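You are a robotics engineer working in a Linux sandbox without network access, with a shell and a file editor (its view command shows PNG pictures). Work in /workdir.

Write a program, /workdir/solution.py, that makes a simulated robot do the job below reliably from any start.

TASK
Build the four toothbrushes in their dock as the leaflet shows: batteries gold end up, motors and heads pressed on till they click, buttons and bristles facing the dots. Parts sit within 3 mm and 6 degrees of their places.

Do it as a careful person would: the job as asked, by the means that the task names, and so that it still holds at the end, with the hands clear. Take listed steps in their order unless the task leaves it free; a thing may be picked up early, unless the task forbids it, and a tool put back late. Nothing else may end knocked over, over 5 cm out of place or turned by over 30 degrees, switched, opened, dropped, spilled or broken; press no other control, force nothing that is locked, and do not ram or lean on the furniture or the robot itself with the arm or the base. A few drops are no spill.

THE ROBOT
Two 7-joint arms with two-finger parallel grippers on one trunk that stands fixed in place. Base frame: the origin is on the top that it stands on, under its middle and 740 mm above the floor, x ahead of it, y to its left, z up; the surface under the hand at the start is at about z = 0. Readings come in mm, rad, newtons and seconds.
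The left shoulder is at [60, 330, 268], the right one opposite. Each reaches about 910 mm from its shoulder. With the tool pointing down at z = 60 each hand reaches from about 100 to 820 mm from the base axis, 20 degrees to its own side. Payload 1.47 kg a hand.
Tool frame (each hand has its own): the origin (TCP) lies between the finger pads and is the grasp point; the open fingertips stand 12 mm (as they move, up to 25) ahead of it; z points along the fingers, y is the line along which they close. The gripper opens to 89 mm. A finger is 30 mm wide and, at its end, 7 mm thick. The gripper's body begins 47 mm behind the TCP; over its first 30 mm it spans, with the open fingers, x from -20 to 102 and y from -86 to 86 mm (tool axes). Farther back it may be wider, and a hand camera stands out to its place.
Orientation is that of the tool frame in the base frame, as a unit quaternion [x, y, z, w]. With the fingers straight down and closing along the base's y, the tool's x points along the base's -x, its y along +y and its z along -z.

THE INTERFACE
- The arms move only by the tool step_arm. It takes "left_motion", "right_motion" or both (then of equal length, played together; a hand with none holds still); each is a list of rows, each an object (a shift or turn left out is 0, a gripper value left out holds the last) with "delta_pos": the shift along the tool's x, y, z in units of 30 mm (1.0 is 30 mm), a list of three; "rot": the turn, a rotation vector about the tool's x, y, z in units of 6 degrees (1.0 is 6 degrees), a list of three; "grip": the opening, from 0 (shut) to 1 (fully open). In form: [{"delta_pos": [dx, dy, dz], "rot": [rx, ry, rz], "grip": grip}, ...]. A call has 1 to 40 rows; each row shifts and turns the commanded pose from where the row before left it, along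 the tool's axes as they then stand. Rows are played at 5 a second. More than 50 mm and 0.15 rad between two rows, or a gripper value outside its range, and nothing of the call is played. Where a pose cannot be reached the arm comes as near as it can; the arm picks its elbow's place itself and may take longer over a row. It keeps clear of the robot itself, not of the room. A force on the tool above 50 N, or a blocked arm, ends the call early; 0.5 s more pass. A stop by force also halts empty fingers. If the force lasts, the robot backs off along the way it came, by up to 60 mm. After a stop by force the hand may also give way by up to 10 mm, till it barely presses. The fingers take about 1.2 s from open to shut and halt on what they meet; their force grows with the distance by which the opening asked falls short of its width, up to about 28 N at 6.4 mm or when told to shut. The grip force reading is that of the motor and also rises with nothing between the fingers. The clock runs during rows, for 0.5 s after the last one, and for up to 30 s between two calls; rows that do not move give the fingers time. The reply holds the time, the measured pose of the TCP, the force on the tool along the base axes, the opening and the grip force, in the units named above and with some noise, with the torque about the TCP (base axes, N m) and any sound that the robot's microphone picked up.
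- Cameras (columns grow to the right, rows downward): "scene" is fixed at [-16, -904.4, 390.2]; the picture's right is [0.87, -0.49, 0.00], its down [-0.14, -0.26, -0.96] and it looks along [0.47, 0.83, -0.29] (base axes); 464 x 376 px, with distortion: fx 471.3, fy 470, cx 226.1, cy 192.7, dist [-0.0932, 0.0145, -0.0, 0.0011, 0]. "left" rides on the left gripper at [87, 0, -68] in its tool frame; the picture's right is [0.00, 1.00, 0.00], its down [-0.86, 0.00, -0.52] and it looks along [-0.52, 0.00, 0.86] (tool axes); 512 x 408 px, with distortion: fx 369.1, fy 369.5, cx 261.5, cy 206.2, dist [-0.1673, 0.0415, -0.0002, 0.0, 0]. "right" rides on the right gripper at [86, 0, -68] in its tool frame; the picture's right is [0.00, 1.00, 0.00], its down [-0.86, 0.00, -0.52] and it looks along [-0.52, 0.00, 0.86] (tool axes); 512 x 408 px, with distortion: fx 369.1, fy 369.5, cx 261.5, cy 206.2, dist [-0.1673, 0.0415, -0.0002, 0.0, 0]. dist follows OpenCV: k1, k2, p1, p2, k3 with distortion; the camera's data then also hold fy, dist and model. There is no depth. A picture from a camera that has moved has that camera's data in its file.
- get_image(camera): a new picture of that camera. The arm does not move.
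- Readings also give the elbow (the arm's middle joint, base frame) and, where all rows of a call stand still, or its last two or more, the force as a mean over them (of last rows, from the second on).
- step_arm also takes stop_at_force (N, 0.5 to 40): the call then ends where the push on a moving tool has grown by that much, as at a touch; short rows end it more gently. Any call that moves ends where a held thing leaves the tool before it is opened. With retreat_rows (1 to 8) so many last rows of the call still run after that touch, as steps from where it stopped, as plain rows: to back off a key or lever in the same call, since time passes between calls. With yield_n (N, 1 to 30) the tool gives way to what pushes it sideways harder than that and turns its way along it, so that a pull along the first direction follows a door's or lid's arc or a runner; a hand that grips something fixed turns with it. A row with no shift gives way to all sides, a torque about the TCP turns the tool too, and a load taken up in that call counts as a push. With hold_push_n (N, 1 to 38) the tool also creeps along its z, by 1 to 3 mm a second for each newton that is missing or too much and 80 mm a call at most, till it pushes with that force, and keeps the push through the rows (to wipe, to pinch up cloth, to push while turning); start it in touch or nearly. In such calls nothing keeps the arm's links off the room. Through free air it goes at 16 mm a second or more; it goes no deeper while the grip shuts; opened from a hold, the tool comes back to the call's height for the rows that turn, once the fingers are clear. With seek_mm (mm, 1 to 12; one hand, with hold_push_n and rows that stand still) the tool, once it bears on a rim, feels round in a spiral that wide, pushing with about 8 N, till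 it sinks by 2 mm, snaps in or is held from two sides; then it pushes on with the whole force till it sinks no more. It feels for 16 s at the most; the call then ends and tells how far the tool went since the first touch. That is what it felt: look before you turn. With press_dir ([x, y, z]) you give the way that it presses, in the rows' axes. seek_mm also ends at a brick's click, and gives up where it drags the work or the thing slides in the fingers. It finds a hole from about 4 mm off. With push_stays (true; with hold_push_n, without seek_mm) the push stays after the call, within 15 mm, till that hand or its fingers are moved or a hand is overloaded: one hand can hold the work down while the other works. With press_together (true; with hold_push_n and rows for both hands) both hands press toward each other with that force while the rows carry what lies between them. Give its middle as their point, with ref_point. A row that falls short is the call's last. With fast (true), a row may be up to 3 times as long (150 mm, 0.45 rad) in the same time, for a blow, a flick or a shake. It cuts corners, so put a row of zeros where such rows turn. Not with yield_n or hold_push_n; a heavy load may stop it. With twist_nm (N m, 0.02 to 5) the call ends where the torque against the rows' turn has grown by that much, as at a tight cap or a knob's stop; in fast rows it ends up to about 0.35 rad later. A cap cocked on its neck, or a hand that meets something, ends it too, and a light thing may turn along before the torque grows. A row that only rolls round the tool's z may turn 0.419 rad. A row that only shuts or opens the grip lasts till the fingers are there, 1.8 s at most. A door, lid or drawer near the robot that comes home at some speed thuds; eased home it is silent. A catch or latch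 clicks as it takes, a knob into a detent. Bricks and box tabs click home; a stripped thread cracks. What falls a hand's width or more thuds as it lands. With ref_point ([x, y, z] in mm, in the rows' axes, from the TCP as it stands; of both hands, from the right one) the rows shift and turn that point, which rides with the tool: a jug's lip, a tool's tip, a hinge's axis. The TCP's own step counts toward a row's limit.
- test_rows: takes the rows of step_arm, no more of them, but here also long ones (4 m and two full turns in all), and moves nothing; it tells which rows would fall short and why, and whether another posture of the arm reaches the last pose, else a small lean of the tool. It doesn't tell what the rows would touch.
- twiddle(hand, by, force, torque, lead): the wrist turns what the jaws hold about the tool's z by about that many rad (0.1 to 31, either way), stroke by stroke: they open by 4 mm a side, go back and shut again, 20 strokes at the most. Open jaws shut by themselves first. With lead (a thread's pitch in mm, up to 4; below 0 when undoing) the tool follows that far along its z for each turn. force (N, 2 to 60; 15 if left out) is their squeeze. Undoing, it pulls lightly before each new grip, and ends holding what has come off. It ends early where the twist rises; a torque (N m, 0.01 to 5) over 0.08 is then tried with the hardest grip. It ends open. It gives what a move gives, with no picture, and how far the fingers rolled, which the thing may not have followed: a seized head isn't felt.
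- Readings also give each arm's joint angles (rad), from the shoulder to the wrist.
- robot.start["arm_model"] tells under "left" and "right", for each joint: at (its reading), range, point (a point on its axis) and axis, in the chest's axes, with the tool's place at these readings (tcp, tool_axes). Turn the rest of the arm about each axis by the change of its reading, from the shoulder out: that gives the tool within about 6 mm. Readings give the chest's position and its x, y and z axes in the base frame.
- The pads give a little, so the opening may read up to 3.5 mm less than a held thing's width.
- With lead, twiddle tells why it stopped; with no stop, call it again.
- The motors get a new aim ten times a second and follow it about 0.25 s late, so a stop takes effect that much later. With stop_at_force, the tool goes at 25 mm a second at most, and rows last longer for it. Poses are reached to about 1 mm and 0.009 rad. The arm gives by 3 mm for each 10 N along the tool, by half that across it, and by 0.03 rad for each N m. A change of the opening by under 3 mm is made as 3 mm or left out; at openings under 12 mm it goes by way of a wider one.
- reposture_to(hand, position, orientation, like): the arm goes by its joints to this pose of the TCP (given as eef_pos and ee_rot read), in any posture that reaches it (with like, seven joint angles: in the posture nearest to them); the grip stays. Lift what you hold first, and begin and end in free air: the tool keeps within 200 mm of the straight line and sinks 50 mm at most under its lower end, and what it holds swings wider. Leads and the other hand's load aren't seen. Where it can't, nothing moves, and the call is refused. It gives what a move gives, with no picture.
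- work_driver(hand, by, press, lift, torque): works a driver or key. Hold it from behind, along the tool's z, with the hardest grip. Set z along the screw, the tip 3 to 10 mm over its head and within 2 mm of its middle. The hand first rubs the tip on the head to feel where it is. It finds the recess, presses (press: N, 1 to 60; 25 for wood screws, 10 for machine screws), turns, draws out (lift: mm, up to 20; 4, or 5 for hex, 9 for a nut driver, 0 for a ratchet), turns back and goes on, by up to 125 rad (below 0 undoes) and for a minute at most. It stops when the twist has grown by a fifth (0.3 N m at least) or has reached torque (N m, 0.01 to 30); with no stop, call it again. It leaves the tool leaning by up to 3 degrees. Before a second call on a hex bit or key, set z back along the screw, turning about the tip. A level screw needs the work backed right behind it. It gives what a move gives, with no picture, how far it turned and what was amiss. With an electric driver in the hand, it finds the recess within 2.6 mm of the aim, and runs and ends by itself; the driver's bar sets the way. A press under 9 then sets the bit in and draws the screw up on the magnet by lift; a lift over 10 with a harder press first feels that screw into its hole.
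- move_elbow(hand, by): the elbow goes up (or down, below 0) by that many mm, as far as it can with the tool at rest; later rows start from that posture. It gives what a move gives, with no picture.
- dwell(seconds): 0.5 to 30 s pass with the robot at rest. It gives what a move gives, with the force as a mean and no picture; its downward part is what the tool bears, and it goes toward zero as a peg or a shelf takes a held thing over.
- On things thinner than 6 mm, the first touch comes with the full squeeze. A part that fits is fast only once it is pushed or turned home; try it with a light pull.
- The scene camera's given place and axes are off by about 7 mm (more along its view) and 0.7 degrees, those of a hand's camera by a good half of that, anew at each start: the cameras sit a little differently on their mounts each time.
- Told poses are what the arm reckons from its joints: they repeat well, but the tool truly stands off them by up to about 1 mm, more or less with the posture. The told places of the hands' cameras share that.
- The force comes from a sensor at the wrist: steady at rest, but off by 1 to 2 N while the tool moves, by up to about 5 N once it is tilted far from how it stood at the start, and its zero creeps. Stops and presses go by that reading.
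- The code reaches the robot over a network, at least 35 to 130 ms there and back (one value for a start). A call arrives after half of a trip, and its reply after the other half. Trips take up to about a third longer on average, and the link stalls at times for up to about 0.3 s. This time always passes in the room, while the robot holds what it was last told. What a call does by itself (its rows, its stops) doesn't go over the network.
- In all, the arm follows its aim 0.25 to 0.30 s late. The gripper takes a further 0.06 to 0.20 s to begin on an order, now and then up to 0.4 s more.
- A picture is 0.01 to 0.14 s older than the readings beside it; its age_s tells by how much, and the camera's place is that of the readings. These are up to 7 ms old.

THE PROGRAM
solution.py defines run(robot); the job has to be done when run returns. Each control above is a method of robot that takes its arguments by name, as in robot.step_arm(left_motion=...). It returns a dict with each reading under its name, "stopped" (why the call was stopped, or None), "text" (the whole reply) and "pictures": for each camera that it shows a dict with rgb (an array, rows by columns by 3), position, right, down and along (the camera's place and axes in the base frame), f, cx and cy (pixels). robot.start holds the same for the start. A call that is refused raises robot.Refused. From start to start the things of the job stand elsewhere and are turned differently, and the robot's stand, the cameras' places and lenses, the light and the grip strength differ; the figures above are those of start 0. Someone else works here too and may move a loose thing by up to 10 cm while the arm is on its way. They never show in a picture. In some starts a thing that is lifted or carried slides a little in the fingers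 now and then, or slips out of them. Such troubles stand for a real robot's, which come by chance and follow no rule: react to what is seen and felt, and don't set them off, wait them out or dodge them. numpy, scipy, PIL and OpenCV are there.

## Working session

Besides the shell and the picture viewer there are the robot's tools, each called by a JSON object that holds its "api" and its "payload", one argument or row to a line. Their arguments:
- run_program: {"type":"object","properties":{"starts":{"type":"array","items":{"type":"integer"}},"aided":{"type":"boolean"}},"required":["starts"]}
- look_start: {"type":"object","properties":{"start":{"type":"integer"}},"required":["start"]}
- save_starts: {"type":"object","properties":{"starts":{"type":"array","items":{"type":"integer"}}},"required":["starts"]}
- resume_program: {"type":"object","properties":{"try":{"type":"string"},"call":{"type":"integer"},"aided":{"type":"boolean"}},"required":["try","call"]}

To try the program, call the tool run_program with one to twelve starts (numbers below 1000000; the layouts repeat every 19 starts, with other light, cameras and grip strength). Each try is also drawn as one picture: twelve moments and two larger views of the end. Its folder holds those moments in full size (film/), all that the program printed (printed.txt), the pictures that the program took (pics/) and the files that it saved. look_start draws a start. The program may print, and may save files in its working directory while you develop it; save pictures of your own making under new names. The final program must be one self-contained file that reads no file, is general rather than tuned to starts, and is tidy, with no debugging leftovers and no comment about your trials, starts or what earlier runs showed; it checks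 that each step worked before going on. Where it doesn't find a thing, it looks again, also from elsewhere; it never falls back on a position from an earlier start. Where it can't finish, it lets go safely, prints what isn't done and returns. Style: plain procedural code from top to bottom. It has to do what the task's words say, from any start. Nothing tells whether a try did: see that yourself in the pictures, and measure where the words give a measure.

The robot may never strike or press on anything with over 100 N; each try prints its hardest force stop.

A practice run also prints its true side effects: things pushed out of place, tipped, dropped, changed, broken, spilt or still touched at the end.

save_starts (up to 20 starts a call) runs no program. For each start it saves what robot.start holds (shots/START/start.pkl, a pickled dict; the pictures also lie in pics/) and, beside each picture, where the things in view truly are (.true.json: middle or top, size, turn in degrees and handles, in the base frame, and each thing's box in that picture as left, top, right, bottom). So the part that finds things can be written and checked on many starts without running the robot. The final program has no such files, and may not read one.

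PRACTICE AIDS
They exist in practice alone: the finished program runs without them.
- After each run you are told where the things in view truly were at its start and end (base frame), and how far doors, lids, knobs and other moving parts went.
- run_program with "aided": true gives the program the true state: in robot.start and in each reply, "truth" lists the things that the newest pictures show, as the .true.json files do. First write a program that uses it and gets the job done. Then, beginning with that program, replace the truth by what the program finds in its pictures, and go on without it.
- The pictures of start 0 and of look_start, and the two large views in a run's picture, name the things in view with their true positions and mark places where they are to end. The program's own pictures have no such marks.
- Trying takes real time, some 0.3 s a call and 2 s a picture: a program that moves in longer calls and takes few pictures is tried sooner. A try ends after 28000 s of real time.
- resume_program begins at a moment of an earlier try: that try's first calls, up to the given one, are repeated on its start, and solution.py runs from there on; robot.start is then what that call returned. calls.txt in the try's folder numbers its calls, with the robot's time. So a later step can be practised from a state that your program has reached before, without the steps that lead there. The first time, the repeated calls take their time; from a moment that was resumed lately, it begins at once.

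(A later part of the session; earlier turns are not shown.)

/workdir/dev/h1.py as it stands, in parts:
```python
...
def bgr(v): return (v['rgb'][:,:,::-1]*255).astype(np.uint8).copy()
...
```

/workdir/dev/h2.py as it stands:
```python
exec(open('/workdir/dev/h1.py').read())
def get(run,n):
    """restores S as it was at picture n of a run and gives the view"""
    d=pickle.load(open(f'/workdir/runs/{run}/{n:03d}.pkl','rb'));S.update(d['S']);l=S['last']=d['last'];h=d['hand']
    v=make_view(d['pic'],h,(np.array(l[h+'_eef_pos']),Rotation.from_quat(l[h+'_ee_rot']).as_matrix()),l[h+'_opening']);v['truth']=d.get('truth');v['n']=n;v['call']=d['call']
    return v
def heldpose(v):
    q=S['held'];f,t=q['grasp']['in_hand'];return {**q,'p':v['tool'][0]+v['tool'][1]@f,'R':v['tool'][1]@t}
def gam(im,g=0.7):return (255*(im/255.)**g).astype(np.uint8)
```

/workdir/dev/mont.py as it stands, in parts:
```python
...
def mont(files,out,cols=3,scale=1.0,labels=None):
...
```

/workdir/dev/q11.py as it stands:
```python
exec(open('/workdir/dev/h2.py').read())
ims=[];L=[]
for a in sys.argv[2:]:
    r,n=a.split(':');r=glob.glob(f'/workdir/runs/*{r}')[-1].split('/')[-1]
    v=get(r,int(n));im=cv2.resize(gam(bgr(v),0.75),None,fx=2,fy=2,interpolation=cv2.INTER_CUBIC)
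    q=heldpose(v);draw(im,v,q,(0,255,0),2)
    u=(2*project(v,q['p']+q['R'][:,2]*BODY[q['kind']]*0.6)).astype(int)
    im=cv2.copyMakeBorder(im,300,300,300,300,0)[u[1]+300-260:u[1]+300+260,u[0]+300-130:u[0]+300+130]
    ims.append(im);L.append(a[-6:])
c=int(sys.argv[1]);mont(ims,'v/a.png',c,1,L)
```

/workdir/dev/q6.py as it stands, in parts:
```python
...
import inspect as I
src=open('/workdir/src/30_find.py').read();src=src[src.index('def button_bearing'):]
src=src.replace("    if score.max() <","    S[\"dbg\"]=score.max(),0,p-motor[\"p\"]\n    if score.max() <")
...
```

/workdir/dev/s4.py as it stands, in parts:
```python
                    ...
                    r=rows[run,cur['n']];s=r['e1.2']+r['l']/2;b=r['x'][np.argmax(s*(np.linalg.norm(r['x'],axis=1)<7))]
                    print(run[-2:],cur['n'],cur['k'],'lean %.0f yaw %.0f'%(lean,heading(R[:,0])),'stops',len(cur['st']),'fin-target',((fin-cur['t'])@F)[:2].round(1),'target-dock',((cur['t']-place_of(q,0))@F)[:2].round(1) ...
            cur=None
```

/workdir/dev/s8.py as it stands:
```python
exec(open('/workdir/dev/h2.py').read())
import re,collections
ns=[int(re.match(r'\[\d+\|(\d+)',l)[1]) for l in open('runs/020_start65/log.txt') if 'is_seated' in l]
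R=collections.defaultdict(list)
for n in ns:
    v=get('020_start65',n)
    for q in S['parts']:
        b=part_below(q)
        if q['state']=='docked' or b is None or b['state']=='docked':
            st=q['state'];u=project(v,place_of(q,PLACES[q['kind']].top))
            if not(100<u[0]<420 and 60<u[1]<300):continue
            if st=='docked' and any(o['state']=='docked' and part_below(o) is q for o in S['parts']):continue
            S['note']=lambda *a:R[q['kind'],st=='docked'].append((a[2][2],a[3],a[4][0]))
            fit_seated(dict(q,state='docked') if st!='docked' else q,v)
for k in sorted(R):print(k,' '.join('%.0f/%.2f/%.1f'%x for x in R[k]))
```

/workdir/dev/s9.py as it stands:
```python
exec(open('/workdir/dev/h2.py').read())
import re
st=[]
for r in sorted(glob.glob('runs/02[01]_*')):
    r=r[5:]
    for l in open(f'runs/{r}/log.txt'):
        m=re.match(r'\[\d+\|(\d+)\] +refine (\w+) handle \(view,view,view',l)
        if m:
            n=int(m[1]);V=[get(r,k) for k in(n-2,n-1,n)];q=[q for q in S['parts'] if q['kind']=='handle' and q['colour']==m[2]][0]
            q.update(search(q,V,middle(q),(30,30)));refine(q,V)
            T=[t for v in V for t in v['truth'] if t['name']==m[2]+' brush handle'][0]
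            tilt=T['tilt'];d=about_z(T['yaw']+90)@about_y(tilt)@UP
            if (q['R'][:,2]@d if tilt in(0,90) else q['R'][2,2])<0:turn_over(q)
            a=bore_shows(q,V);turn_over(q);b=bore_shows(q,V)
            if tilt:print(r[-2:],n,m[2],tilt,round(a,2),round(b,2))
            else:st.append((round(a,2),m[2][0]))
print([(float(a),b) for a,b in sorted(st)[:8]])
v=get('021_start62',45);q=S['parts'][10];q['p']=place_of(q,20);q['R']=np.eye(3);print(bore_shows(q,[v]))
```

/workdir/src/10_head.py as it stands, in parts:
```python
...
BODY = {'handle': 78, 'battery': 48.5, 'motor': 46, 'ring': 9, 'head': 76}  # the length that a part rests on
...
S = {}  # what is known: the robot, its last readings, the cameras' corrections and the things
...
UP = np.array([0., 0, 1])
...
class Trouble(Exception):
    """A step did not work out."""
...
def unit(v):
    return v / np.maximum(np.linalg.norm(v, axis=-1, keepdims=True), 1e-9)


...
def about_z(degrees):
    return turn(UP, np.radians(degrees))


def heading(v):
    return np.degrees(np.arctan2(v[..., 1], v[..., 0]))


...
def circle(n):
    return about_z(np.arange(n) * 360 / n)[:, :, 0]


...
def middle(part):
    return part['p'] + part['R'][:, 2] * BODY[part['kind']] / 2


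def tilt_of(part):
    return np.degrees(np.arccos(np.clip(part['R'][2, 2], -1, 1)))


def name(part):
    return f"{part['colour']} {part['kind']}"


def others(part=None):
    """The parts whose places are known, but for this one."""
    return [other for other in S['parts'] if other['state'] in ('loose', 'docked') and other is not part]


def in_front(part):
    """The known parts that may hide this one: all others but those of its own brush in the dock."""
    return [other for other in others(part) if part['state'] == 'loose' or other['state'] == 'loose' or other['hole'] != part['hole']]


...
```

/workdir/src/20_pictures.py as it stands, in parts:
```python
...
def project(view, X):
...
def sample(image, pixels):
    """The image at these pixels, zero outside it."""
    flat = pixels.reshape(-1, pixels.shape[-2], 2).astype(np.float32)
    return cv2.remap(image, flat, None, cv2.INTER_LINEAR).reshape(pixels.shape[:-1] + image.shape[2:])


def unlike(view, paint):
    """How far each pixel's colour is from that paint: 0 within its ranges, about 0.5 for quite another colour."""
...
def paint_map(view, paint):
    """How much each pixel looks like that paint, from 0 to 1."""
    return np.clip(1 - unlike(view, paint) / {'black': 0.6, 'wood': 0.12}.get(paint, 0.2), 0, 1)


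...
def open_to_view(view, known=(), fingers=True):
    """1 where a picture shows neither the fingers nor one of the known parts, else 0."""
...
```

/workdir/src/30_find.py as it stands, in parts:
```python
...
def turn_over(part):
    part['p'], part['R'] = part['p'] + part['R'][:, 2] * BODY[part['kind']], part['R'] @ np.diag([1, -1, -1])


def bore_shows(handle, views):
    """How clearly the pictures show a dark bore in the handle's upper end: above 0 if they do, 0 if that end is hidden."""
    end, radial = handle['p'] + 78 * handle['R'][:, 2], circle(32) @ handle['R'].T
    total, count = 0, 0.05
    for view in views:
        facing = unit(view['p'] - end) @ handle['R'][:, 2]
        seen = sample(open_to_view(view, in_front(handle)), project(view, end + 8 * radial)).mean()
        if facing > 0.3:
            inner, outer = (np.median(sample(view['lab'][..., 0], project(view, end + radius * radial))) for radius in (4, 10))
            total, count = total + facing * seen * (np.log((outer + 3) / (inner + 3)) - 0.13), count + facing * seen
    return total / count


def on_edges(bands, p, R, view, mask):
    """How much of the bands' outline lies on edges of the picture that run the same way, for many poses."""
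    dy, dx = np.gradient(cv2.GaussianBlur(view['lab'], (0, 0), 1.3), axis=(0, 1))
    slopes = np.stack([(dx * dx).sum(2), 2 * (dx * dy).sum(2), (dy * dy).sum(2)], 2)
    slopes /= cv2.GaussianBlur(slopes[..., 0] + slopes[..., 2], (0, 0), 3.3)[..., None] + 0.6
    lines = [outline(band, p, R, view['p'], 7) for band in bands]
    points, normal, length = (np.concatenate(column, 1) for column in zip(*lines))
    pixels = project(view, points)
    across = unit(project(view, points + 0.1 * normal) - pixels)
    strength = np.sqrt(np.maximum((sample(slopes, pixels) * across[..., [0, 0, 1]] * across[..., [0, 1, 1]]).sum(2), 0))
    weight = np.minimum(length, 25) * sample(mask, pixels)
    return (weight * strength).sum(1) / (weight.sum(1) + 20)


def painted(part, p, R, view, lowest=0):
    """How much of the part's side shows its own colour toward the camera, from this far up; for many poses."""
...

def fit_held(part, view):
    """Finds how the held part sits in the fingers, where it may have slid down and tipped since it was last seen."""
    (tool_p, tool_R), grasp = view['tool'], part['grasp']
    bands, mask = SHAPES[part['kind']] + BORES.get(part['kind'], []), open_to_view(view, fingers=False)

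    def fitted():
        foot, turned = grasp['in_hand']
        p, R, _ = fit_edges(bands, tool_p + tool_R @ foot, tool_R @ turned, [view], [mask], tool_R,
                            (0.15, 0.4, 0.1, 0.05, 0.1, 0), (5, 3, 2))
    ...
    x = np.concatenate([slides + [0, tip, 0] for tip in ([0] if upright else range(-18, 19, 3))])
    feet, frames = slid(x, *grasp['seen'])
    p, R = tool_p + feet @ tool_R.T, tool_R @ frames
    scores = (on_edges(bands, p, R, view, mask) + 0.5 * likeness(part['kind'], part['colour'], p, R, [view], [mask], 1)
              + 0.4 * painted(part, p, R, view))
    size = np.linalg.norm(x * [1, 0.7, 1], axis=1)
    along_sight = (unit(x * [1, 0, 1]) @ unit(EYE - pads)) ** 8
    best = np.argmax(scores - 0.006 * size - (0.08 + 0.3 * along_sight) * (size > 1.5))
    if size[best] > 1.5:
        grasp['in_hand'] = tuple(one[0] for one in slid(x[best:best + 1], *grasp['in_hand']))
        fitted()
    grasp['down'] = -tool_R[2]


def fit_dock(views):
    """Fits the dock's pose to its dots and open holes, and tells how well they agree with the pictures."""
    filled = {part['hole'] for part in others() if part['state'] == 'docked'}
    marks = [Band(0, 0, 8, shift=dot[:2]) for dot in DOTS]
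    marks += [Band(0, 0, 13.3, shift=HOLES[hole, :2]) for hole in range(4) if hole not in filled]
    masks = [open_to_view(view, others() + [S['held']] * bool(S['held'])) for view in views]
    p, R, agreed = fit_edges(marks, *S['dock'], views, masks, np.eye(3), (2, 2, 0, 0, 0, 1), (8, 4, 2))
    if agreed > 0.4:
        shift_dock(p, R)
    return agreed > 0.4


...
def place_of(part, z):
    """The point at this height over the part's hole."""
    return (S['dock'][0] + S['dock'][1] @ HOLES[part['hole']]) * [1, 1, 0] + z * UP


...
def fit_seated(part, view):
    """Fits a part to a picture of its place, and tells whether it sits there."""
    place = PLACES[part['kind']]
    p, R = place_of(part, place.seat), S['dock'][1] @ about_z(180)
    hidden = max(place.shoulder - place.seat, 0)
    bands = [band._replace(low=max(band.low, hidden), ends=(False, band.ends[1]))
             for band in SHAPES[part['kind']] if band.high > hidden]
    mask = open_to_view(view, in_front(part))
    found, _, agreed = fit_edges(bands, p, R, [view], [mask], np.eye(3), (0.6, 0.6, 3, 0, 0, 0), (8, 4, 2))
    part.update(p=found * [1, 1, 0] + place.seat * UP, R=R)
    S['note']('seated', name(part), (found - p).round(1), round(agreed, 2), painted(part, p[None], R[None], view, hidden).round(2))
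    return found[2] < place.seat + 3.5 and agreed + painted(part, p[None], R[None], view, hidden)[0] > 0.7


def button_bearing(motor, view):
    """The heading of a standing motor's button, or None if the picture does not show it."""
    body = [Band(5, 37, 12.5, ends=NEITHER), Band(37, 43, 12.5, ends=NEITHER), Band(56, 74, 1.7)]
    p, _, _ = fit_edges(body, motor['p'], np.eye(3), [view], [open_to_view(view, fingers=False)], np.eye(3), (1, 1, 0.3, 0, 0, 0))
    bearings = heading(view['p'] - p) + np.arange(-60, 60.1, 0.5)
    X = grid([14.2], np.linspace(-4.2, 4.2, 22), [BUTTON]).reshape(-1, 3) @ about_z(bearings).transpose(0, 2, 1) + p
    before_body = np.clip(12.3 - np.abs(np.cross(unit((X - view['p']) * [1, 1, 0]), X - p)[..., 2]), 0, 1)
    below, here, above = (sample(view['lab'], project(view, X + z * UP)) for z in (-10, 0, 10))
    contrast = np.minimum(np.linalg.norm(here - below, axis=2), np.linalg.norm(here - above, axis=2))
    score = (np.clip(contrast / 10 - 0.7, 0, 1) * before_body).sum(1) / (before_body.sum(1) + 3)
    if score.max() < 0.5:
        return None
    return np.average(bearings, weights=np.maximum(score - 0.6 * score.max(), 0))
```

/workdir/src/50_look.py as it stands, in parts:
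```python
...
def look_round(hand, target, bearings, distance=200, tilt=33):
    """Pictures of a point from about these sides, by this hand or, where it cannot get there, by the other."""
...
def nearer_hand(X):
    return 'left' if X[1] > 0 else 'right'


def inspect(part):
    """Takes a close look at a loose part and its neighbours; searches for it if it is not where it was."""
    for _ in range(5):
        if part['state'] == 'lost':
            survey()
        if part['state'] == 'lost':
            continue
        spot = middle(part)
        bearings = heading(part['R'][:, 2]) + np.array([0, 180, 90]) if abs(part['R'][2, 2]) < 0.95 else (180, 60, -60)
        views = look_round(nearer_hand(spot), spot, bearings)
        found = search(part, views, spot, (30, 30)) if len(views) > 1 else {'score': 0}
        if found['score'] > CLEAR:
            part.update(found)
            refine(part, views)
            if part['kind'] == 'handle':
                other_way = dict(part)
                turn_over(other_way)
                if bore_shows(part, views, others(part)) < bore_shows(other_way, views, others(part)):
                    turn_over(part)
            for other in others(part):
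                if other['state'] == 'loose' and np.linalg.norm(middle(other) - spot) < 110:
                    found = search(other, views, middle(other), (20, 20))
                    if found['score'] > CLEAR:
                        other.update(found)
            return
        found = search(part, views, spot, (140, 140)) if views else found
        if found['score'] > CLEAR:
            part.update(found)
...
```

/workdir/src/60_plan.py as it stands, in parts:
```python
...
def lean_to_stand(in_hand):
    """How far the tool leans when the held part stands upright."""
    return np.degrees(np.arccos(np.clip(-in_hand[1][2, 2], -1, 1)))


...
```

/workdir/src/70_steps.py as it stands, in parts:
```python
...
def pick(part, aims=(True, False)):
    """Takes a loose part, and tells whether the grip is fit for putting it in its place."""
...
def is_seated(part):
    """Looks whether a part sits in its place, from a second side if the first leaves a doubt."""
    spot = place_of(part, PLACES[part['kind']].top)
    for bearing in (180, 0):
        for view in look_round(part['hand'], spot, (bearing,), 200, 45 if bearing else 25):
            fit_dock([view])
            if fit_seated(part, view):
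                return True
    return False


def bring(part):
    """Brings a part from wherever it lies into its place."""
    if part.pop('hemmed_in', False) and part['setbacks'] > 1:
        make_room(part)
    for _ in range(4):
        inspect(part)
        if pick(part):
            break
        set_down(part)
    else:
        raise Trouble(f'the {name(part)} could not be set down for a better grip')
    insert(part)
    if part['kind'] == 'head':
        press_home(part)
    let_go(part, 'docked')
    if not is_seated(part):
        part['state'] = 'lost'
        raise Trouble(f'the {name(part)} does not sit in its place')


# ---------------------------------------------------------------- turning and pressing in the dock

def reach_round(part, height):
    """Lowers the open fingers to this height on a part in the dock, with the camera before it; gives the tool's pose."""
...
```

View /workdir/v/a.png

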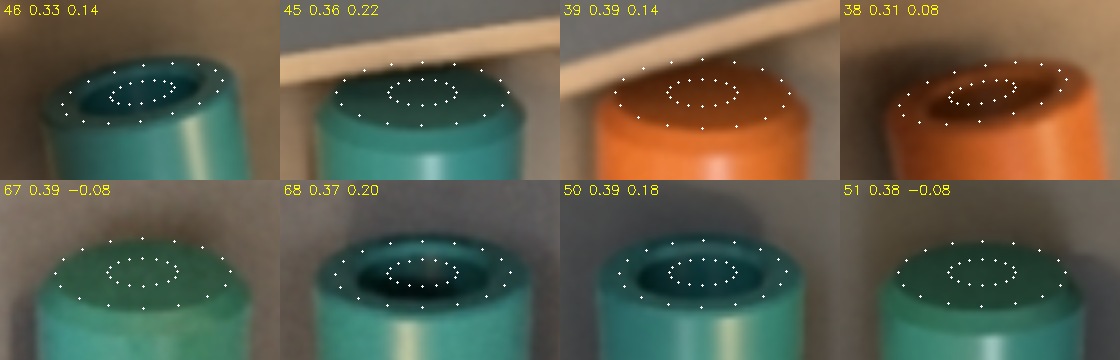

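```bash
cd /workdir; export OMP_NUM_THREADS=1; python3 - <<'E'
s=open('src/30_find.py').read()
a=s.index('def bore_shows');b=s.index('def on_edges')
s=s[:a]+'''def bore_shows(handle, views):
    """How unevenly lit the handle's upper end looks: above 0 for the bore, below 0 for the flat foot, 0 if hidden."""
    end = handle['p'] + 78 * handle['R'][:, 2]
    disc = end + np.concatenate([radius * circle(32) for radius in (4, 6.5, 8.7)]) @ handle['R'].T
    total, count = 0, 0.05
    for view in views:
        facing, pixels = unit(view['p'] - end) @ handle['R'][:, 2], project(view, disc)
        weight = facing * (facing > 0.25) * (sample(open_to_view(view, in_front(handle)), pixels).min() > 0.9)
        total, count = total + weight * (np.log(sample(view['lab'][..., 0], pixels) + 3).std() - 0.1), count + weight
    return total / count


'''+s[b:]
open('src/30_find.py','w').write(s)
s=open('src/50_look.py').read()
s=s.replace("bore_shows(part, views, others(part)) < bore_shows(other_way, views, others(part))","bore_shows(part, views) < bore_shows(other_way, views)")
open('src/50_look.py','w').write(s)
E
sed -i 's/round(a,2),round(b,2))/round(a,3),round(b,3))/' dev/s9.py; python3 dev/s9.py
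```

```text
65 47 teal 90 0.09 0.111
65 52 teal 90 0.111 -0.039
58 69 teal 90 0.354 -0.042
62 40 orange 90 0.098 0.071
75 40 orange 90 -0.016 0.526
[(0.41, 'p'), (0.43, 'o'), (0.44, 'o'), (0.44, 'p'), (0.46, 'p'), (0.47, 'p'), (0.48, 'o'), (0.48, 'o')]
-0.08110947530124941
```

```bash
cd /workdir; export OMP_NUM_THREADS=1; grep -E "(refine|is_seated) orange handle" runs/021_start75/log.txt | cut -c1-170; sed -i 's/np.log(sample(view\[.lab.\]\[..., 0\], pixels) + 3).std() - 0.1)/np.ptp(np.percentile(np.log(sample(view['"'lab'"'][..., 0], pixels) + 3), (20, 85))) - 0.2)/' src/30_find.py; grep -n percentile src/30_find.py; python3 dev/s9.py
```

```text
[208|40]   refine orange handle (view,view,view) -> None score 0.65 mid [387.4 491.   11.4] tilt 90 head -94 T[0.6 1.  0.6] tilt 90 yaw 176.0
[215|41]   refine orange handle (view) 1 -> None score 0.65 mid [387.1 490.7  11. ] tilt 90 head 86 T[0.9 1.3 1. ] tilt 90 yaw 176.0
[252|44]  is_seated orange handle -> True  T[-0.6  0.5  0. ] tilt 0 yaw 78.0
276:        total, count = total + weight * (np.ptp(np.percentile(np.log(sample(view['lab'][..., 0], pixels) + 3), (20, 85))) - 0.2), count + weight
65 47 teal 90 0.193 0.188
65 52 teal 90 0.204 -0.077
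58 69 teal 90 0.679 -0.092
62 40 orange 90 0.137 0.181
75 40 orange 90 -0.038 1.098
[(0.95, 'p'), (0.98, 'o'), (0.98, 'o'), (0.98, 'p'), (1.0, 'p'), (1.05, 'p'), (1.09, 'p'), (1.11, 'o')]
-0.16617229813692697
```

```bash
cd /workdir; export OMP_NUM_THREADS=1; python3 - <<'E'
s=open('src/30_find.py').read()
a=s.index('def bore_shows');b=s.index('def on_edges')
s=s[:a]+'''def bore_shows(handle, views):
    """How much darker the middle of the handle's upper end is than its rim: above 0 for the bore, 0 if it is hidden."""
    ends = handle['p'] + np.arange(76.5, 80, 0.5)[:, None, None] * handle['R'][:, 2]
    across = circle(16) @ handle['R'].T
    total, count = 0, 0.02
    for view in views:
        facing = unit(view['p'] - ends[0, 0]) @ handle['R'][:, 2]
        inner, outer = (project(view, ends + radius * across) for radius in (6, 9))
        if facing > 0.25 and sample(open_to_view(view, in_front(handle)), outer).min() > 0.9:
            steps = np.log((sample(view['lab'][..., 0], outer) + 3) / (sample(view['lab'][..., 0], inner) + 3))
            total, count = total + facing ** 2 * (np.median(np.abs(steps), 1).min() - 0.07), count + facing ** 2
    return total / count


'''+s[b:]
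open('src/30_find.py','w').write(s)
E
python3 dev/s9.py
```

```text
65 47 teal 90 0.059 -0.001
65 52 teal 90 0.051 -0.039
58 69 teal 90 0.099 -0.044
62 40 orange 90 0.036 0.0
75 40 orange 90 -0.045 0.083
[(0.22, 'p'), (0.32, 'p'), (0.36, 'p'), (0.41, 'b'), (0.46, 'o'), (0.46, 'o'), (0.48, 'o'), (0.55, 'p')]
-0.0585081033449491
```

```bash
cd /workdir; export OMP_NUM_THREADS=1; cat > dev/s10.py <<'E'
exec(open('/workdir/dev/h2.py').read())
import re
for r in sorted(glob.glob('runs/02[01]_*')):
    r=r[5:];out=[]
    for l in open(f'runs/{r}/log.txt'):
        m=re.match(r'\[\d+\|(\d+)\] +seated gold battery \[.*\] ([\d.]+) \[(.*)\]',l)
        if m and float(m[3])<0.55:
            v=get(r,int(m[1]));q=S['at_work'];c=place_of(q,0);f=unit((v['p']-c)*[1,1,0])
            X=np.array([c+z*UP+7*about_z(a)@f for z in(100,103,106,109) for a in(-25,0,25)])
            hsv=cv2.cvtColor(v['rgb']/S['white'][v['hand']],cv2.COLOR_RGB2HSV);top=sample(hsv,project(v,c+110.5*UP+5*circle(12)))
            print(r[-2:],m[1],m[2],m[3],np.median(sample(hsv,project(v,X)),0),np.median(sample(unlike(v,'gold'),project(v,X))).round(2),'top',np.median(top,0),np.median(sample(unlike(v,'gold'),project(v,c+110.5*UP+5*circle(12)))).round(2))
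E
python3 dev/s10.py
```

```text
65 75 0.99 0.2 [27.83  0.71  0.47] 0.16 top [39.67  0.49  0.76] 0.0
65 82 0.8 0.4 [29.73  0.74  0.5 ] 0.12 top [38.96  0.51  0.74] 0.0
58 100 0.98 0.5 [29.44  0.7   0.53] 0.11 top [40.51  0.49  0.71] 0.0
58 107 0.65 0.4 [29.78  0.75  0.47] 0.12 top [39.52  0.51  0.64] 0.0
61 66 0.73 0.2 [27.83  0.71  0.53] 0.16 top [38.55  0.53  0.82] 0.0
61 73 0.69 0.5 [30.15  0.73  0.56] 0.12 top [38.27  0.5   0.74] 0.01
62 66 0.91 0.5 [29.6   0.69  0.55] 0.12 top [39.87  0.5   0.79] 0.0
62 156 0.03 0. [21.12  0.65  0.74] 0.25 top [214.51   0.11   0.49] 0.58
62 157 0.22 0. [22.65  0.67  0.99] 0.23 top [22.25  0.67  0.98] 0.23
63 68 0.85 0.5 [29.98  0.69  0.54] 0.11 top [38.7   0.49  0.8 ] 0.01
63 185 0.42 0. [10.7   0.98  0.22] 0.64 top [213.33   0.06   0.55] 0.54
63 186 0.76 0. [13.83  0.98  0.23] 0.57 top [22.98  0.76  0.92] 0.25
67 77 0.63 0.3 [28.13  0.68  0.55] 0.14 top [38.32  0.52  0.89] 0.0
67 84 0.6 0.3 [27.42  0.76  0.49] 0.17 top [37.72  0.53  0.72] 0.0
67 91 0.4 0.5 [45.3   0.63  0.38] 0.04 top [36.94  0.5   0.73] 0.0
71 68 0.86 0.5 [30.89  0.69  0.49] 0.09 top [37.94  0.5   0.69] 0.0
71 75 0.86 0.4 [29.73  0.74  0.51] 0.12 top [38.04  0.53  0.68] 0.0
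73 71 0.7 0.4 [29.43  0.75  0.52] 0.13 top [38.5   0.51  0.73] 0.0
73 85 0.86 0.4 [29.35  0.7   0.53] 0.12 top [38.83  0.49  0.71] 0.01
75 65 0.98 0.4 [29.18  0.69  0.51] 0.13 top [39.58  0.49  0.75] 0.0
```

```bash
cd /workdir; export OMP_NUM_THREADS=1; python3 - <<'E'
s=open('src/30_find.py').read()
a=s.index("    S['note']('seated'");b=s.index('def button_bearing')
s=s[:a]+'''    paint = painted(part, p[None], R[None], view, hidden)[0]
    if part['kind'] == 'battery':  # its side mirrors the handle, so its top tells the colour better
        paint = sample(paint_map(view, 'gold'), project(view, found + BODY['battery'] * UP + 5 * circle(12))).mean()
    S['note']('seated', name(part), (found - p).round(1), round(agreed, 2), round(paint, 2))
    return found[2] < place.seat + 3.5 and paint > 0.25 and agreed + paint > 0.7


'''+s[b:]
open('src/30_find.py','w').write(s)
s=open('src/50_look.py').read()
s=s.replace("""            if part['kind'] == 'handle':
                other_way = dict(part)
                turn_over(other_way)
                if bore_shows(part, views) < bore_shows(other_way, views):
                    turn_over(part)
""","""            if part['kind'] == 'handle':
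                find_open_end(part, views)
""")
s=s.replace('''def inspect(part):
''','''def find_open_end(handle, views):
    """Makes the handle's z axis run to its open end; one that lies is also looked at from low before each end."""
    if abs(handle['R'][2, 2]) < 0.5:
        ends = heading(handle['R'][:, 2]) + np.array([0, 180])
        views = views + look_round(nearer_hand(middle(handle)), middle(handle), ends, 190, 55)
    other_way = dict(handle)
    turn_over(other_way)
    if bore_shows(handle, views) < bore_shows(other_way, views):
        turn_over(handle)


def inspect(part):
''')
open('src/50_look.py','w').write(s)
s=open('src/70_steps.py').read()
s=s.replace("""            if fit_seated(part, view):
                return True
""","""            if fit_seated(part, view):
                if part['kind'] == 'handle' and bore_shows(part, [view]) < 0:
                    turn_over(part)
                return True
""")
s=s.replace("""        raise Trouble(f'the {name(part)} does not sit in its place')
""","""        raise Trouble(f'the {name(part)} does not sit in its place')
    if tilt_of(part) > 90:
        part['state'] = 'loose'
        pick(part, (False,))
        raise Trouble(f'the {name(part)} was put in upside down')
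""")
open('src/70_steps.py','w').write(s)
s=open('src/30_find.py').read()
s=s.replace("How much darker the middle of the handle's upper end is than its rim: above 0 for the bore, 0 if it is hidden.","How clearly a bore shows in the handle's upper end: above 0 if it does, 0 if that end is hidden.")
open('src/30_find.py','w').write(s)
E
sed -i 's/a\[4\]\[0\]/a[4]/' dev/s8.py; python3 dev/s8.py | grep battery
cat > /tmp/f.py <<'E'
exec(open('/workdir/dev/h2.py').read())
import re
S['note']=lambda *a:0;o=[]
for r in sorted(glob.glob('runs/02[01]_*')):
    for l in open(r+'/log.txt'):
        m=re.match(r'\[\d+\|(\d+)\] +is_seated (\w+) handle',l)
        if m:v=get(r[5:],int(m[1]));q=S['at_work'];fit_seated(q,v);o.append(round(float(bore_shows(q,[v])),2))
print(sorted(o))
E
python3 /tmp/f.py; grep -n -E "blue head|blue motor" runs/021_start58/log.txt | grep -v -E "bore_shows|shows|\(view\) 1" | awk -F: '$1>400' | cut -c1-190 | head -60
```

```text
('battery', False) -1/0.40/0.0 -2/0.46/0.0 -1/0.29/0.0 -1/0.44/0.0 -1/0.43/0.0 -1/0.47/0.0 -1/0.38/0.0 -2/0.42/0.0 -2/0.41/0.0 -2/0.35/0.0
('battery', True) -1/0.79/0.8 -1/0.82/0.4 -0/0.99/0.9 -0/0.83/0.4 -1/0.77/0.9 -1/0.87/0.5 -1/0.72/1.0 -1/1.00/1.0 -2/0.82/0.9 -1/0.63/1.0
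[-0.06, -0.04, 0.0, 0.0, 0.0, 0.0, 0.0, 0.0, 0.0, 0.04, 0.06, 0.06, 0.06, 0.07, 0.08, 0.08, 0.08, 0.09, 0.1, 0.11, 0.12, 0.12, 0.12, 0.12, 0.13, 0.15, 0.17, 0.18, 0.28, 0.28, 0.31, 0.36, 0.47, 0.71, 0.79, 0.82, 0.84]
407:[1350|191]   find_parts (view,view,view,view) (yellow ring,blue head,green ring,pink head) -> None ri:69 he:38 ri:56 he:28 ri:60 he:33 ri:73 he:34
478:[1534|219] > install blue head
479:[1534|219]  > inspect blue head
480:[1543|222]   refine blue head (view,view,view) -> None score 0.41 mid [ 362.7 -244.5   50.1] tilt 0 head -179 T[-0.7  0.5 -0.1] tilt 0 yaw -90.0
484:[1553|223]  pick blue head -> True right in_hand [ 0.  0. 58.] axis [  0.    0.  -57.3] cost 0.3 R(yaw 0.6 pitch 0.0) op 11.6
485:[1553|223]  > insert blue head
488:[1556|223]   TROUBLE insert the blue head slipped out of the fingers
489:[1556|223]  TROUBLE install the blue head slipped out of the fingers
490:[1556|223] > recover blue head
492:[1560|224]   seated blue head [-0.1  0.3 -2.9] 0.19 [0.]
494:[1563|225]   seated blue head [0.  0.3 0.7] 0.24 [0.]
495:[1563|225]  is_seated blue head -> False  T[  44.6  -26.4 -149. ] tilt 46 yaw -36.0 OFF
499:[1609|237]   find_parts (view,view,view,view) (blue head,pink head,orange head,teal head) -> None he:34 he:29 he:34 he:33
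590:[1819|269] > install blue head
591:[1819|269]  > inspect blue head
592:[1835|272]   refine blue head (view,view,view) -> None score 0.39 mid [373.  134.7  43.9] tilt 46 head 161 T[ 0.7  0.2 -1. ] tilt 46 yaw -38.0
596:[1853|273]  pick blue head -> False left in_hand [-64.5   4.5  32.2] axis [56.9 -0.  -6.5] cost 4.2 R(yaw -19.3 pitch 37.5) op 14.8
597:[1853|273]  > set_down blue head
598:[1855|274]   fit_held blue head view -> None d [-0.  -0.2 -0. ] foot [-64.5   4.5  32.2] T[ 0.7 -0.5 -1.8] tilt 47 yaw -42.0 vs 46
601:[1856|274]   TROUBLE set_down the blue head slipped out of the fingers
602:[1856|274]  TROUBLE install the blue head slipped out of the fingers
603:[1856|274] > recover blue head
605:[1863|275]   seated blue head [-0.1 -0.8 -3. ] 0.33 [0.]
607:[1866|276]   seated blue head [ 0.   0.  -0.8] 0.22 [0.]
608:[1866|276]  is_seated blue head -> False  T[  47.7  -21.4 -150. ] tilt 46 yaw -35.0 OFF
612:[1912|289]   find_parts (view,view,view,view) (blue head) -> None he:30
613:[1912|289] > install blue head
614:[1912|289]  > inspect blue head
615:[1931|292]   refine blue head (view,view,view) -> None score 0.36 mid [375.5 140.5  43.7] tilt 47 head 169 T[ 0.9 -0.5 -1.7] tilt 46 yaw -35.0
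619:[1946|293]  pick blue head -> False left in_hand [62.8 -4.5 38.3] axis [-55.9   0.  -12.7] cost 5.4 R(yaw 169.0 pitch -30.0) op 15.2
620:[1946|293]  > set_down blue head
621:[1948|294]   fit_held blue head view -> None d [-0.   0.4  0. ] foot [62.8 -4.5 38.3] T[ 0.9  0.1 -1.1] tilt 46 yaw -28.0 vs 48
623:[1955|294]   let_go blue head loose -> None [402.6 135.2  18. ] tilt 47.3
624:[1955|294]  > inspect blue head
625:[1971|297]   refine blue head (view,view,view) -> None score 0.42 mid [374.8 139.9  43.7] tilt 47 head 174 T[ 1.4  0.1 -1.8] tilt 46 yaw -31.0
629:[1986|298]  pick blue head -> False left in_hand [52.3 -4.5 43.8] axis [-53.6   0.  -20.3] cost 4.6 R(yaw 173.6 pitch -22.5) op 14.4
630:[1986|298]  > set_down blue head
632:[1988|299]   fit_held blue head view -> None d [-0.   0.9 -0. ] foot [52.3 -4.5 43.8] T[ 2.  -1.6 -0.3] tilt 49 yaw -10.0 vs 47
634:[1995|299]   let_go blue head loose -> None [401.8 136.1  17.5] tilt 46.7
635:[1995|299]  > inspect blue head
636:[2011|302]   refine blue head (view,view,view) -> None score 0.39 mid [375.  138.5  43.7] tilt 46 head 174 T[ 1.3 -0.5 -0.7] tilt 46 yaw -8.0
640:[2030|303]  pick blue head -> False left in_hand [53.5 -4.5 44.8] axis [-53.1   0.  -21.4] cost 4.0 R(yaw 174.4 pitch -22.5) op 14.0
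641:[2030|303]  > set_down blue head
642:[2032|304]   fit_held blue head view -> None d [-0.1  0.5 -0. ] foot [53.5 -4.5 44.8] T[ 1.9 -1.8 -0. ] tilt 48 yaw -3.0 vs 45
643:[2039|304]   let_go blue head loose -> None [401.7 135.7  16.6] tilt 45.5
644:[2039|304]  > inspect blue head
645:[2055|307]   refine blue head (view,view,view) -> None score 0.38 mid [375.3 137.4  43.8] tilt 45 head 174 T[ 0.9 -0.5 -0.8] tilt 46 yaw -6.0
649:[2074|308]  pick blue head -> False left in_hand [29.7 -4.5 53.8] axis [-45.7  -0.  -34.5] cost 8.2 R(yaw 173.7 pitch -7.5) op 14.4
650:[2074|308]  > set_down blue head
651:[2076|309]   fit_held blue head view -> None d [-0.   0.8 -0. ] foot [29.7 -4.5 53.8] T[ 1.3 -1.  -1. ] tilt 46 yaw -11.0 vs 45
653:[2083|309]   let_go blue head loose -> None [440.9 148.4  13.6] tilt 0.1
654:[2083|309]  TROUBLE install the blue head could not be set down for a better grip
655:[2083|309] > recover blue head
656:[2083|309] > install blue head
657:[2083|309]  > inspect blue head
658:[2099|312]   refine blue head (view,view,view) -> None score 0.43 mid [440.7 147.6  50.1] tilt 0 head 176 T[-0.7  0.3 -0.1] tilt 0 yaw -93.0
662:[2113|313]  pick blue head -> True left in_hand [ 0.   0.  58.5] axis [  0.    0.  -57.3] cost 0.8 R(yaw 176.3 pitch 0.0) op 11.6
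663:[2113|313]  > insert blue head
664:[2118|314]   fit_held blue head view -> None d [-0.   0.3 -0. ] foot [ 0.   0.  58.5] T[-0.1 -0.7 -0. ] tilt 0 yaw -89.0 vs 0
666:[2118|314]   fit_target blue head view -> ([330.8 160.3   0. ],True) 
```

```bash
cd /workdir; export OMP_NUM_THREADS=1; cat > /tmp/f.py <<'E'
exec(open('/workdir/dev/h2.py').read())
import re
S['note']=lambda *a:0;o=[]
for r in sorted(glob.glob('runs/02[01]_*')):
    for l in open(r+'/log.txt'):
        m=re.match(r'\[\d+\|(\d+)\] +is_seated (\w+) handle',l)
        if m:
            v=get(r[5:],int(m[1]));q=S['at_work'];fit_seated(q,v);b=float(bore_shows(q,[v]));end=q['p']+78*UP
            im=cv2.resize(bgr(v),None,fx=2,fy=2,interpolation=cv2.INTER_CUBIC)
            for rad in(6,9):
                for u in project(v,end+rad*circle(16)):cv2.circle(im,tuple(((u+.5)*2).astype(int).tolist()),0,(255,255,255),-1)
            u=(2*project(v,end)).astype(int);o.append((b,cv2.copyMakeBorder(im,300,300,300,300,0)[u[1]+300-80:u[1]+300+80,u[0]+300-90:u[0]+300+90]))
o.sort(key=lambda x:x[0]);o=o[:12]
mont([x[1] for x in o],'v/a.png',6,1,['%.2f'%x[0] for x in o])
E
python3 /tmp/f.py
```

```text
(no output)
```

View /workdir/v/a.png

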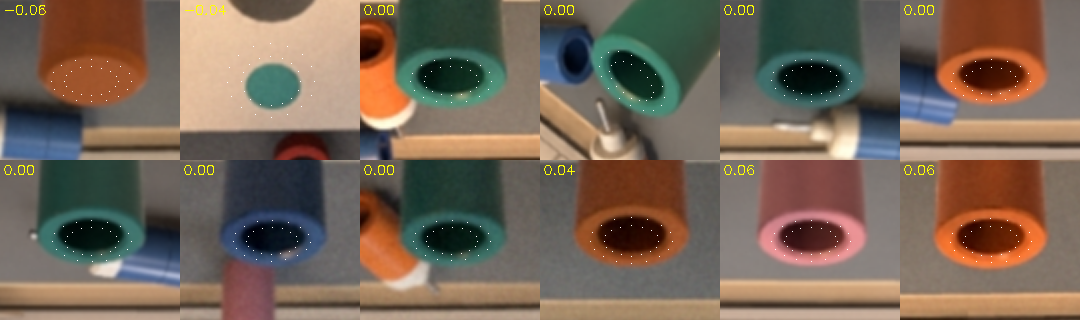

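```bash
cd /workdir; f(){ n=$(grep -n -m1 "$2" runs/021_start$1/log.txt | cut -d: -f1); sed -n "$((n-$3)),${n}p" runs/021_start$1/log.txt | grep -v "stop \[" | cut -c1-175; echo; }; f 58 "would not go in" 44 | tail -n +2| awk 'NR<11||NR>15'; f 67 "would not go in" 44| awk 'NR<12||NR>17'; f 63 "fingers missed" 3; f 73 "not where" 3
```

```text
[384|70]   shows teal handle (view) -> 0.55 
[387|70]   close_on left 25 -> True 25.2
[388|70]  pick teal handle -> True left in_hand [49.  -0.  59.1] axis [-45.7  -0.  -34.6] cost 6.4 R(yaw 93.5 pitch 37.5) op 25.2
[388|70]  > insert teal handle
[395|71]   fit_held teal handle view -> None d [ 0.  -0.5 -0. ] foot [43.9 -0.  63.9] T[-3.2 -0.3 -0.3] tilt 1 yaw -120.0 OFF vs 6
[395|71]   fit_dock (view) -> True 
[395|71]   fit_target teal handle view -> ([330.2 -19.8   0. ],True) 
[402|72]   fit_held teal handle view -> None d [ 0.  -0.2  0. ] foot [43.9 -0.  63.9] T[-2.6 -0.5 -0.1] tilt 5 yaw -119.0 vs 0
[402|72]   fit_target teal handle view -> ([330.1 -19.7   0. ],True) 
[410|73]   fit_held teal handle view -> None d [ 0.  -0.5 -0. ] foot [43.9 -0.  63.9] T[-3.3 -0.7  0.1] tilt 5 yaw -119.0 OFF vs 0
[504|78]   TROUBLE insert the teal handle would not go in

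[169|33]   shows pink handle (view) -> 0.41 
[173|33]   close_on left 25 -> True 24.6
[174|33]  pick pink handle -> True left in_hand [33.7  0.  62.2] axis [-39.1   0.  -41.9] cost 4.7 R(yaw 1.8 pitch 0.0) op 24.6
[174|33]  > insert pink handle
[181|34]   fit_held pink handle view -> None d [ 0.  -0.1 -0. ] foot [31.1  0.  63.9] T[-0.9 -0.1 -0.6] tilt 1 yaw 31.0 vs 3
[181|34]   fit_dock (view) -> True 
[181|34]   fit_target pink handle view -> ([279.1 -50.4   0. ],True) 
[184|35]   fit_held pink handle view -> None d [ 0. -0. -0.] foot [31.1  0.  63.9] T[-0.7  0.4 -0.4] tilt 4 yaw 31.0 vs 0
[184|35]   fit_target pink handle view -> ([279.2 -50.3   0. ],True) 
[188|36]   fit_held pink handle view -> None d [ 0.  -0.5 -0. ] foot [31.1  0.  63.9] T[-1.5 -0.3 -0.7] tilt 4 yaw 31.0 vs 0
[205|37]   fit_held pink handle view -> None d [ 0.  -0.2  0. ] foot [31.1  0.  63.9] T[-1.3  0.4 -0.7] tilt 4 yaw 31.0 vs 0

[2010|274]   refine yellow ring (view) 1 -> None score 0.53 mid [ 304.2 -324.9   16.4] tilt 0 head 0 T[ 0.8 -0.1  0.6] tilt 0 yaw 123.0
[2010|274]   shows yellow ring (view) -> 0.55 
[2013|274]   close_on right 20.60 -> False 0.0
[2015|274]   TROUBLE pick the fingers missed the yellow ring

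[359|63]   refine gold battery (view,view,view) -> None score 0.31 mid [182.2 204.1  24.3] tilt 0 head 0 T[-0.2 -1.1 -0.1] tilt 0 yaw 157.0
[365|64]   refine gold battery (view) 1 -> None score 0.31 mid [182.3 204.2  24.3] tilt 0 head 0 T[-0.3 -1.2 -0.1] tilt 0 yaw 157.0
[365|64]   shows gold battery (view) -> 0.09 
[365|64]   TROUBLE pick the gold battery is not where it was
```

```bash
cd /workdir; export OMP_NUM_THREADS=1; cat > dev/s11.py <<'E'
exec(open('/workdir/dev/h2.py').read())
import re,inspect as I
src=open('src/30_find.py').read();a=src.index('def fit_held');b=src.index('def fit_dock')
exec(src[a:b].replace("    if size[best] > 1.5:","    S['dbg']=(x[best],scores[best],scores[size<=1.5].max())\n    if size[best] > 1.5:"))
HALF={'handle':39,'battery':25,'motor':37,'ring':4.5,'head':38};n_all=0
for r in sorted(glob.glob('runs/02[01]_*')+glob.glob('runs/02[4-9]_*')+glob.glob('runs/03*')):
    if sys.argv[1:] and not any(a in r for a in sys.argv[1:]):continue
    for l in open(r+'/log.txt'):
        m=re.match(r'\[\d+\|(\d+)\] +fit_held',l)
        if not m:continue
        v=get(r[5:],int(m[1]));q=S['held'];g=q['grasp'];g.setdefault('down',-g['R'][2]);f0,t0=g['in_hand']
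        T=[x for x in v['truth'] or [] if 'centre' in x and q['kind'] in x['name'] and (q['colour'] in x['name'] or q['kind']=='battery')]
        def err():
            h=heldpose(v);c=h['p']+h['R']@[2*(q['kind']=='head'),0,HALF[q['kind']]]
            if not T:return np.zeros(3),0
            t=min(T,key=lambda t:np.linalg.norm(t['centre']-c));e=(t['centre']-c)@v['tool'][1]
            return (e,t['tilt']-tilt_of(h)) if np.linalg.norm(e)<35 else (np.zeros(3),0)
        e0=err();fit_held(q,v);e1=err();n_all+=1
        if (g['in_hand'][0]!=f0).any() or np.linalg.norm(e1[0][::2])>3 or abs(e1[1])>3.5:
            print(r[5:8],r.split('start')[1],m[1],q['kind'],'lean %.0f'%lean_to_stand((0,t0)),S['dbg'][0].astype(int),'%.2f>%.2f'%S['dbg'][1:],'err',e0[0][::2].round(1),round(e0[1]),'->',e1[0][::2].round(1),round(e1[1]),flush=True)
print(n_all)
E
python3 dev/s11.py start58 start6[123] > /tmp/o1 & python3 dev/s11.py start6[57] start7; wait; python3 dev/s11.py start58 start61 > /tmp/o1 & python3 dev/s11.py start62 start63 start65 start67; wait; cat /tmp/o1; python3 dev/q11.py 4 021_start58:71 021_start67:34 021_start58:73 021_start67:36
```

```text
021 71 29 handle lean 0 [0 0 2] 1.49>1.23 err [1.7 0.4] 0 -> [ 1.7 -1.6] 0
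021 71 45 handle lean 0 [0 0 2] 1.55>1.44 err [1.4 0.7] 0 -> [ 1.4 -1.3] 0
021 71 119 motor lean 103 [0 3 0] 1.45>1.34 err [-0.7 -1. ] 2 -> [-1.  -0.7] -1
021 71 174 motor lean 44 [1 0 3] 1.47>1.14 err [1.5 0.6] 1 -> [ 0.5 -2.4] 1
021 71 186 ring lean 0 [0 0 2] 1.47>1.29 err [1.6 0.2] 1 -> [ 1.6 -1.8] 1
021 71 200 ring lean 4 [-1  0  1] 1.08>1.08 err [ 0.2 -1.2] 4 -> [ 0.2 -1.2] 4
021 71 201 ring lean 4 [0 0 0] 1.16>1.16 err [ 0.1 -1.6] 4 -> [ 0.1 -1.6] 4
021 73 121 motor lean 59 [2 0 1] 1.52>1.43 err [ 1.  -0.6] 3 -> [-1.  -1.6] 3
021 73 122 motor lean 59 [0 0 0] 1.53>1.53 err [-0.6 -2. ] 4 -> [-0.6 -2. ] 4
021 73 155 ring lean 0 [0 0 2] 1.42>1.32 err [ 0.6 -0.2] 0 -> [ 0.6 -2.2] 0
021 73 173 ring lean 0 [0 0 1] 1.33>1.33 err [-0.1 -0.2] 180 -> [-0.1 -0.2] 180
021 73 174 ring lean 0 [0 0 1] 1.23>1.23 err [ 0.7 -0.3] 180 -> [ 0.7 -0.3] 180
021 75 29 handle lean 0 [0 0 2] 1.64>1.46 err [0.8 0. ] 0 -> [ 0.8 -2. ] 0
021 75 73 battery lean 112 [ 0 -6  0] 1.23>1.06 err [-1.7 -2.2] 0 -> [-0.8 -1.4] -6
021 75 107 battery lean 90 [  0 -12   0] 1.57>1.32 err [-2.4 -0.4] 0 -> [-0.2 -2. ] 0
021 75 112 battery lean 90 [0 9 0] 1.45>0.84 err [2.3 0.2] 0 -> [ 0.7 -1. ] 0
021 75 134 battery lean 90 [  0 -12   0] 1.58>1.36 err [-1.8 -0.5] 0 -> [ 0.3 -2.1] 0
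021 75 165 motor lean 44 [1 0 3] 1.18>0.98 err [1.6 1.3] 1 -> [ 0.6 -1.7] 1
119
020 65 42 handle lean 0 [0 0 2] 1.71>1.49 err [2.  1.2] 2 -> [ 2.  -0.8] 2
020 65 130 motor lean 59 [  0 -12   5] 1.67>1.19 err [-1.2  2.9] 11 -> [ 0.4 -1.8] -1
020 65 131 motor lean 59 [0 0 0] 1.46>1.46 err [ 1.9 -5.2] 10 -> [ 1.9 -5.2] 10
020 65 132 motor lean 59 [0 0 0] 1.48>1.48 err [ 2.4 -5.3] 11 -> [ 2.4 -5.3] 11
021 62 28 handle lean 0 [0 0 4] 1.59>1.45 err [1. 3.] 0 -> [ 1. -1.] 0
021 62 42 handle lean 45 [0 0 1] 1.73>1.73 err [ 0.6 -0.5] 179 -> [ 0.6 -0.5] 179
021 62 43 handle lean 45 [0 0 0] 1.67>1.67 err [ 0.9 -0.6] 180 -> [ 0.9 -0.6] 180
021 62 44 handle lean 45 [1 0 1] 1.56>1.56 err [ 1.2 -1. ] 179 -> [ 1.2 -1. ] 179
021 62 188 motor lean 89 [  0 -18   0] 1.51>1.24 err [-2.  -0.7] 0 -> [-1.1 -0.7] 0
021 63 105 battery lean 105 [1 0 2] 1.44>1.14 err [3.3 0.5] 0 -> [ 2.3 -1.5] 0
021 63 115 battery lean 105 [0 3 0] 1.54>1.45 err [1.6 0.6] 2 -> [1.1 0.6] -1
021 63 120 battery lean 106 [0 0 1] 1.52>1.52 err [ 2.9 -0.8] -1 -> [ 2.9 -0.8] -1
021 63 145 battery lean 105 [0 0 0] 1.51>1.51 err [ 3.4 -1.5] 0 -> [ 3.4 -1.5] 0
021 63 155 battery lean 105 [0 0 0] 1.46>1.46 err [ 3.3 -1.8] 0 -> [ 3.3 -1.8] 0
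021 63 160 battery lean 105 [0 0 0] 1.43>1.43 err [ 3.4 -1. ] 0 -> [ 3.4 -1. ] 0
021 63 180 battery lean 106 [0 0 0] 1.44>1.44 err [ 2.8 -2. ] -1 -> [ 2.8 -2. ] -1
021 63 286 ring lean 15 [0 0 0] 1.53>1.53 err [-0.5 -0.6] 5 -> [-0.5 -0.6] 5
021 63 287 ring lean 15 [0 0 0] 1.52>1.52 err [-0.3 -0.2] 5 -> [-0.3 -0.2] 5
021 63 293 ring lean 0 [0 0 1] 1.52>1.52 err [-0.5 -0.5] 180 -> [-0.5 -0.5] 180
021 63 294 ring lean 0 [0 0 0] 1.52>1.52 err [-0.5 -0.5] 180 -> [-0.5 -0.5] 180
021 67 34 handle lean 43 [ 0 -3  0] 1.50>1.39 err [-0.   0.2] 1 -> [ 1.1 -0.2] -2
021 67 35 handle lean 40 [0 0 0] 1.49>1.49 err [ 0.8 -0.2] 4 -> [ 0.8 -0.2] 4
021 67 36 handle lean 40 [0 0 0] 1.40>1.40 err [ 1.6 -0.4] 4 -> [ 1.6 -0.4] 4
021 67 37 handle lean 40 [0 0 0] 1.37>1.37 err [ 1.5 -0.3] 4 -> [ 1.5 -0.3] 4
021 67 38 handle lean 40 [0 0 0] 1.43>1.43 err [ 1.4 -0.5] 4 -> [ 1.4 -0.5] 4
021 67 39 handle lean 40 [0 0 0] 1.37>1.37 err [ 1.6 -0.8] 4 -> [ 1.6 -0.8] 4
021 67 40 handle lean 40 [0 0 0] 1.36>1.36 err [ 1.1 -0.3] 4 -> [ 1.1 -0.3] 4
021 67 41 handle lean 40 [0 0 0] 1.39>1.39 err [ 1.1 -0.3] 4 -> [ 1.1 -0.3] 4
021 67 42 handle lean 40 [0 0 0] 1.31>1.31 err [ 1.  -0.3] 4 -> [ 1.  -0.3] 4
021 67 170 ring lean 0 [0 0 1] 1.61>1.61 err [-0.5 -0.4] 180 -> [-0.5 -0.4] 180
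021 67 171 ring lean 0 [0 0 1] 1.57>1.57 err [-0.8 -0.7] 180 -> [-0.8 -0.7] 180
250
021 58 71 handle lean 53 [ 0 -6  0] 1.26>1.11 err [-0.3 -0.6] 1 -> [ 2.2 -2.4] -5
021 58 72 handle lean 47 [0 0 0] 1.26>1.26 err [ 1.8 -1.9] 5 -> [ 1.8 -1.9] 5
021 58 73 handle lean 47 [0 0 0] 1.28>1.28 err [ 2.2 -2.5] 5 -> [ 2.2 -2.5] 5
021 58 74 handle lean 47 [0 0 0] 1.26>1.26 err [ 2.3 -2.8] 5 -> [ 2.3 -2.8] 5
021 58 75 handle lean 47 [0 0 0] 1.29>1.29 err [ 2.4 -2.6] 5 -> [ 2.4 -2.6] 5
021 58 76 handle lean 47 [0 0 0] 1.24>1.24 err [ 1.9 -2.1] 5 -> [ 1.9 -2.1] 5
021 58 77 handle lean 47 [0 0 0] 1.26>1.26 err [ 2.3 -2.6] 5 -> [ 2.3 -2.6] 5
021 58 78 handle lean 47 [0 0 0] 1.19>1.19 err [ 1.9 -2.4] 5 -> [ 1.9 -2.4] 5
021 58 79 handle lean 47 [0 0 0] 1.23>1.23 err [ 2.  -2.4] 5 -> [ 2.  -2.4] 5
021 58 91 battery lean 0 [0 0 2] 1.44>1.33 err [1.5 1.1] 0 -> [ 1.5 -0.9] 0
021 58 165 motor lean 44 [1 0 2] 1.45>1.27 err [0. 0.] 0 -> [0. 0.] 0
021 58 177 ring lean 35 [0 0 1] 1.43>1.43 err [ 1.2 -0.1] -6 -> [ 1.2 -0.1] -6
107
```

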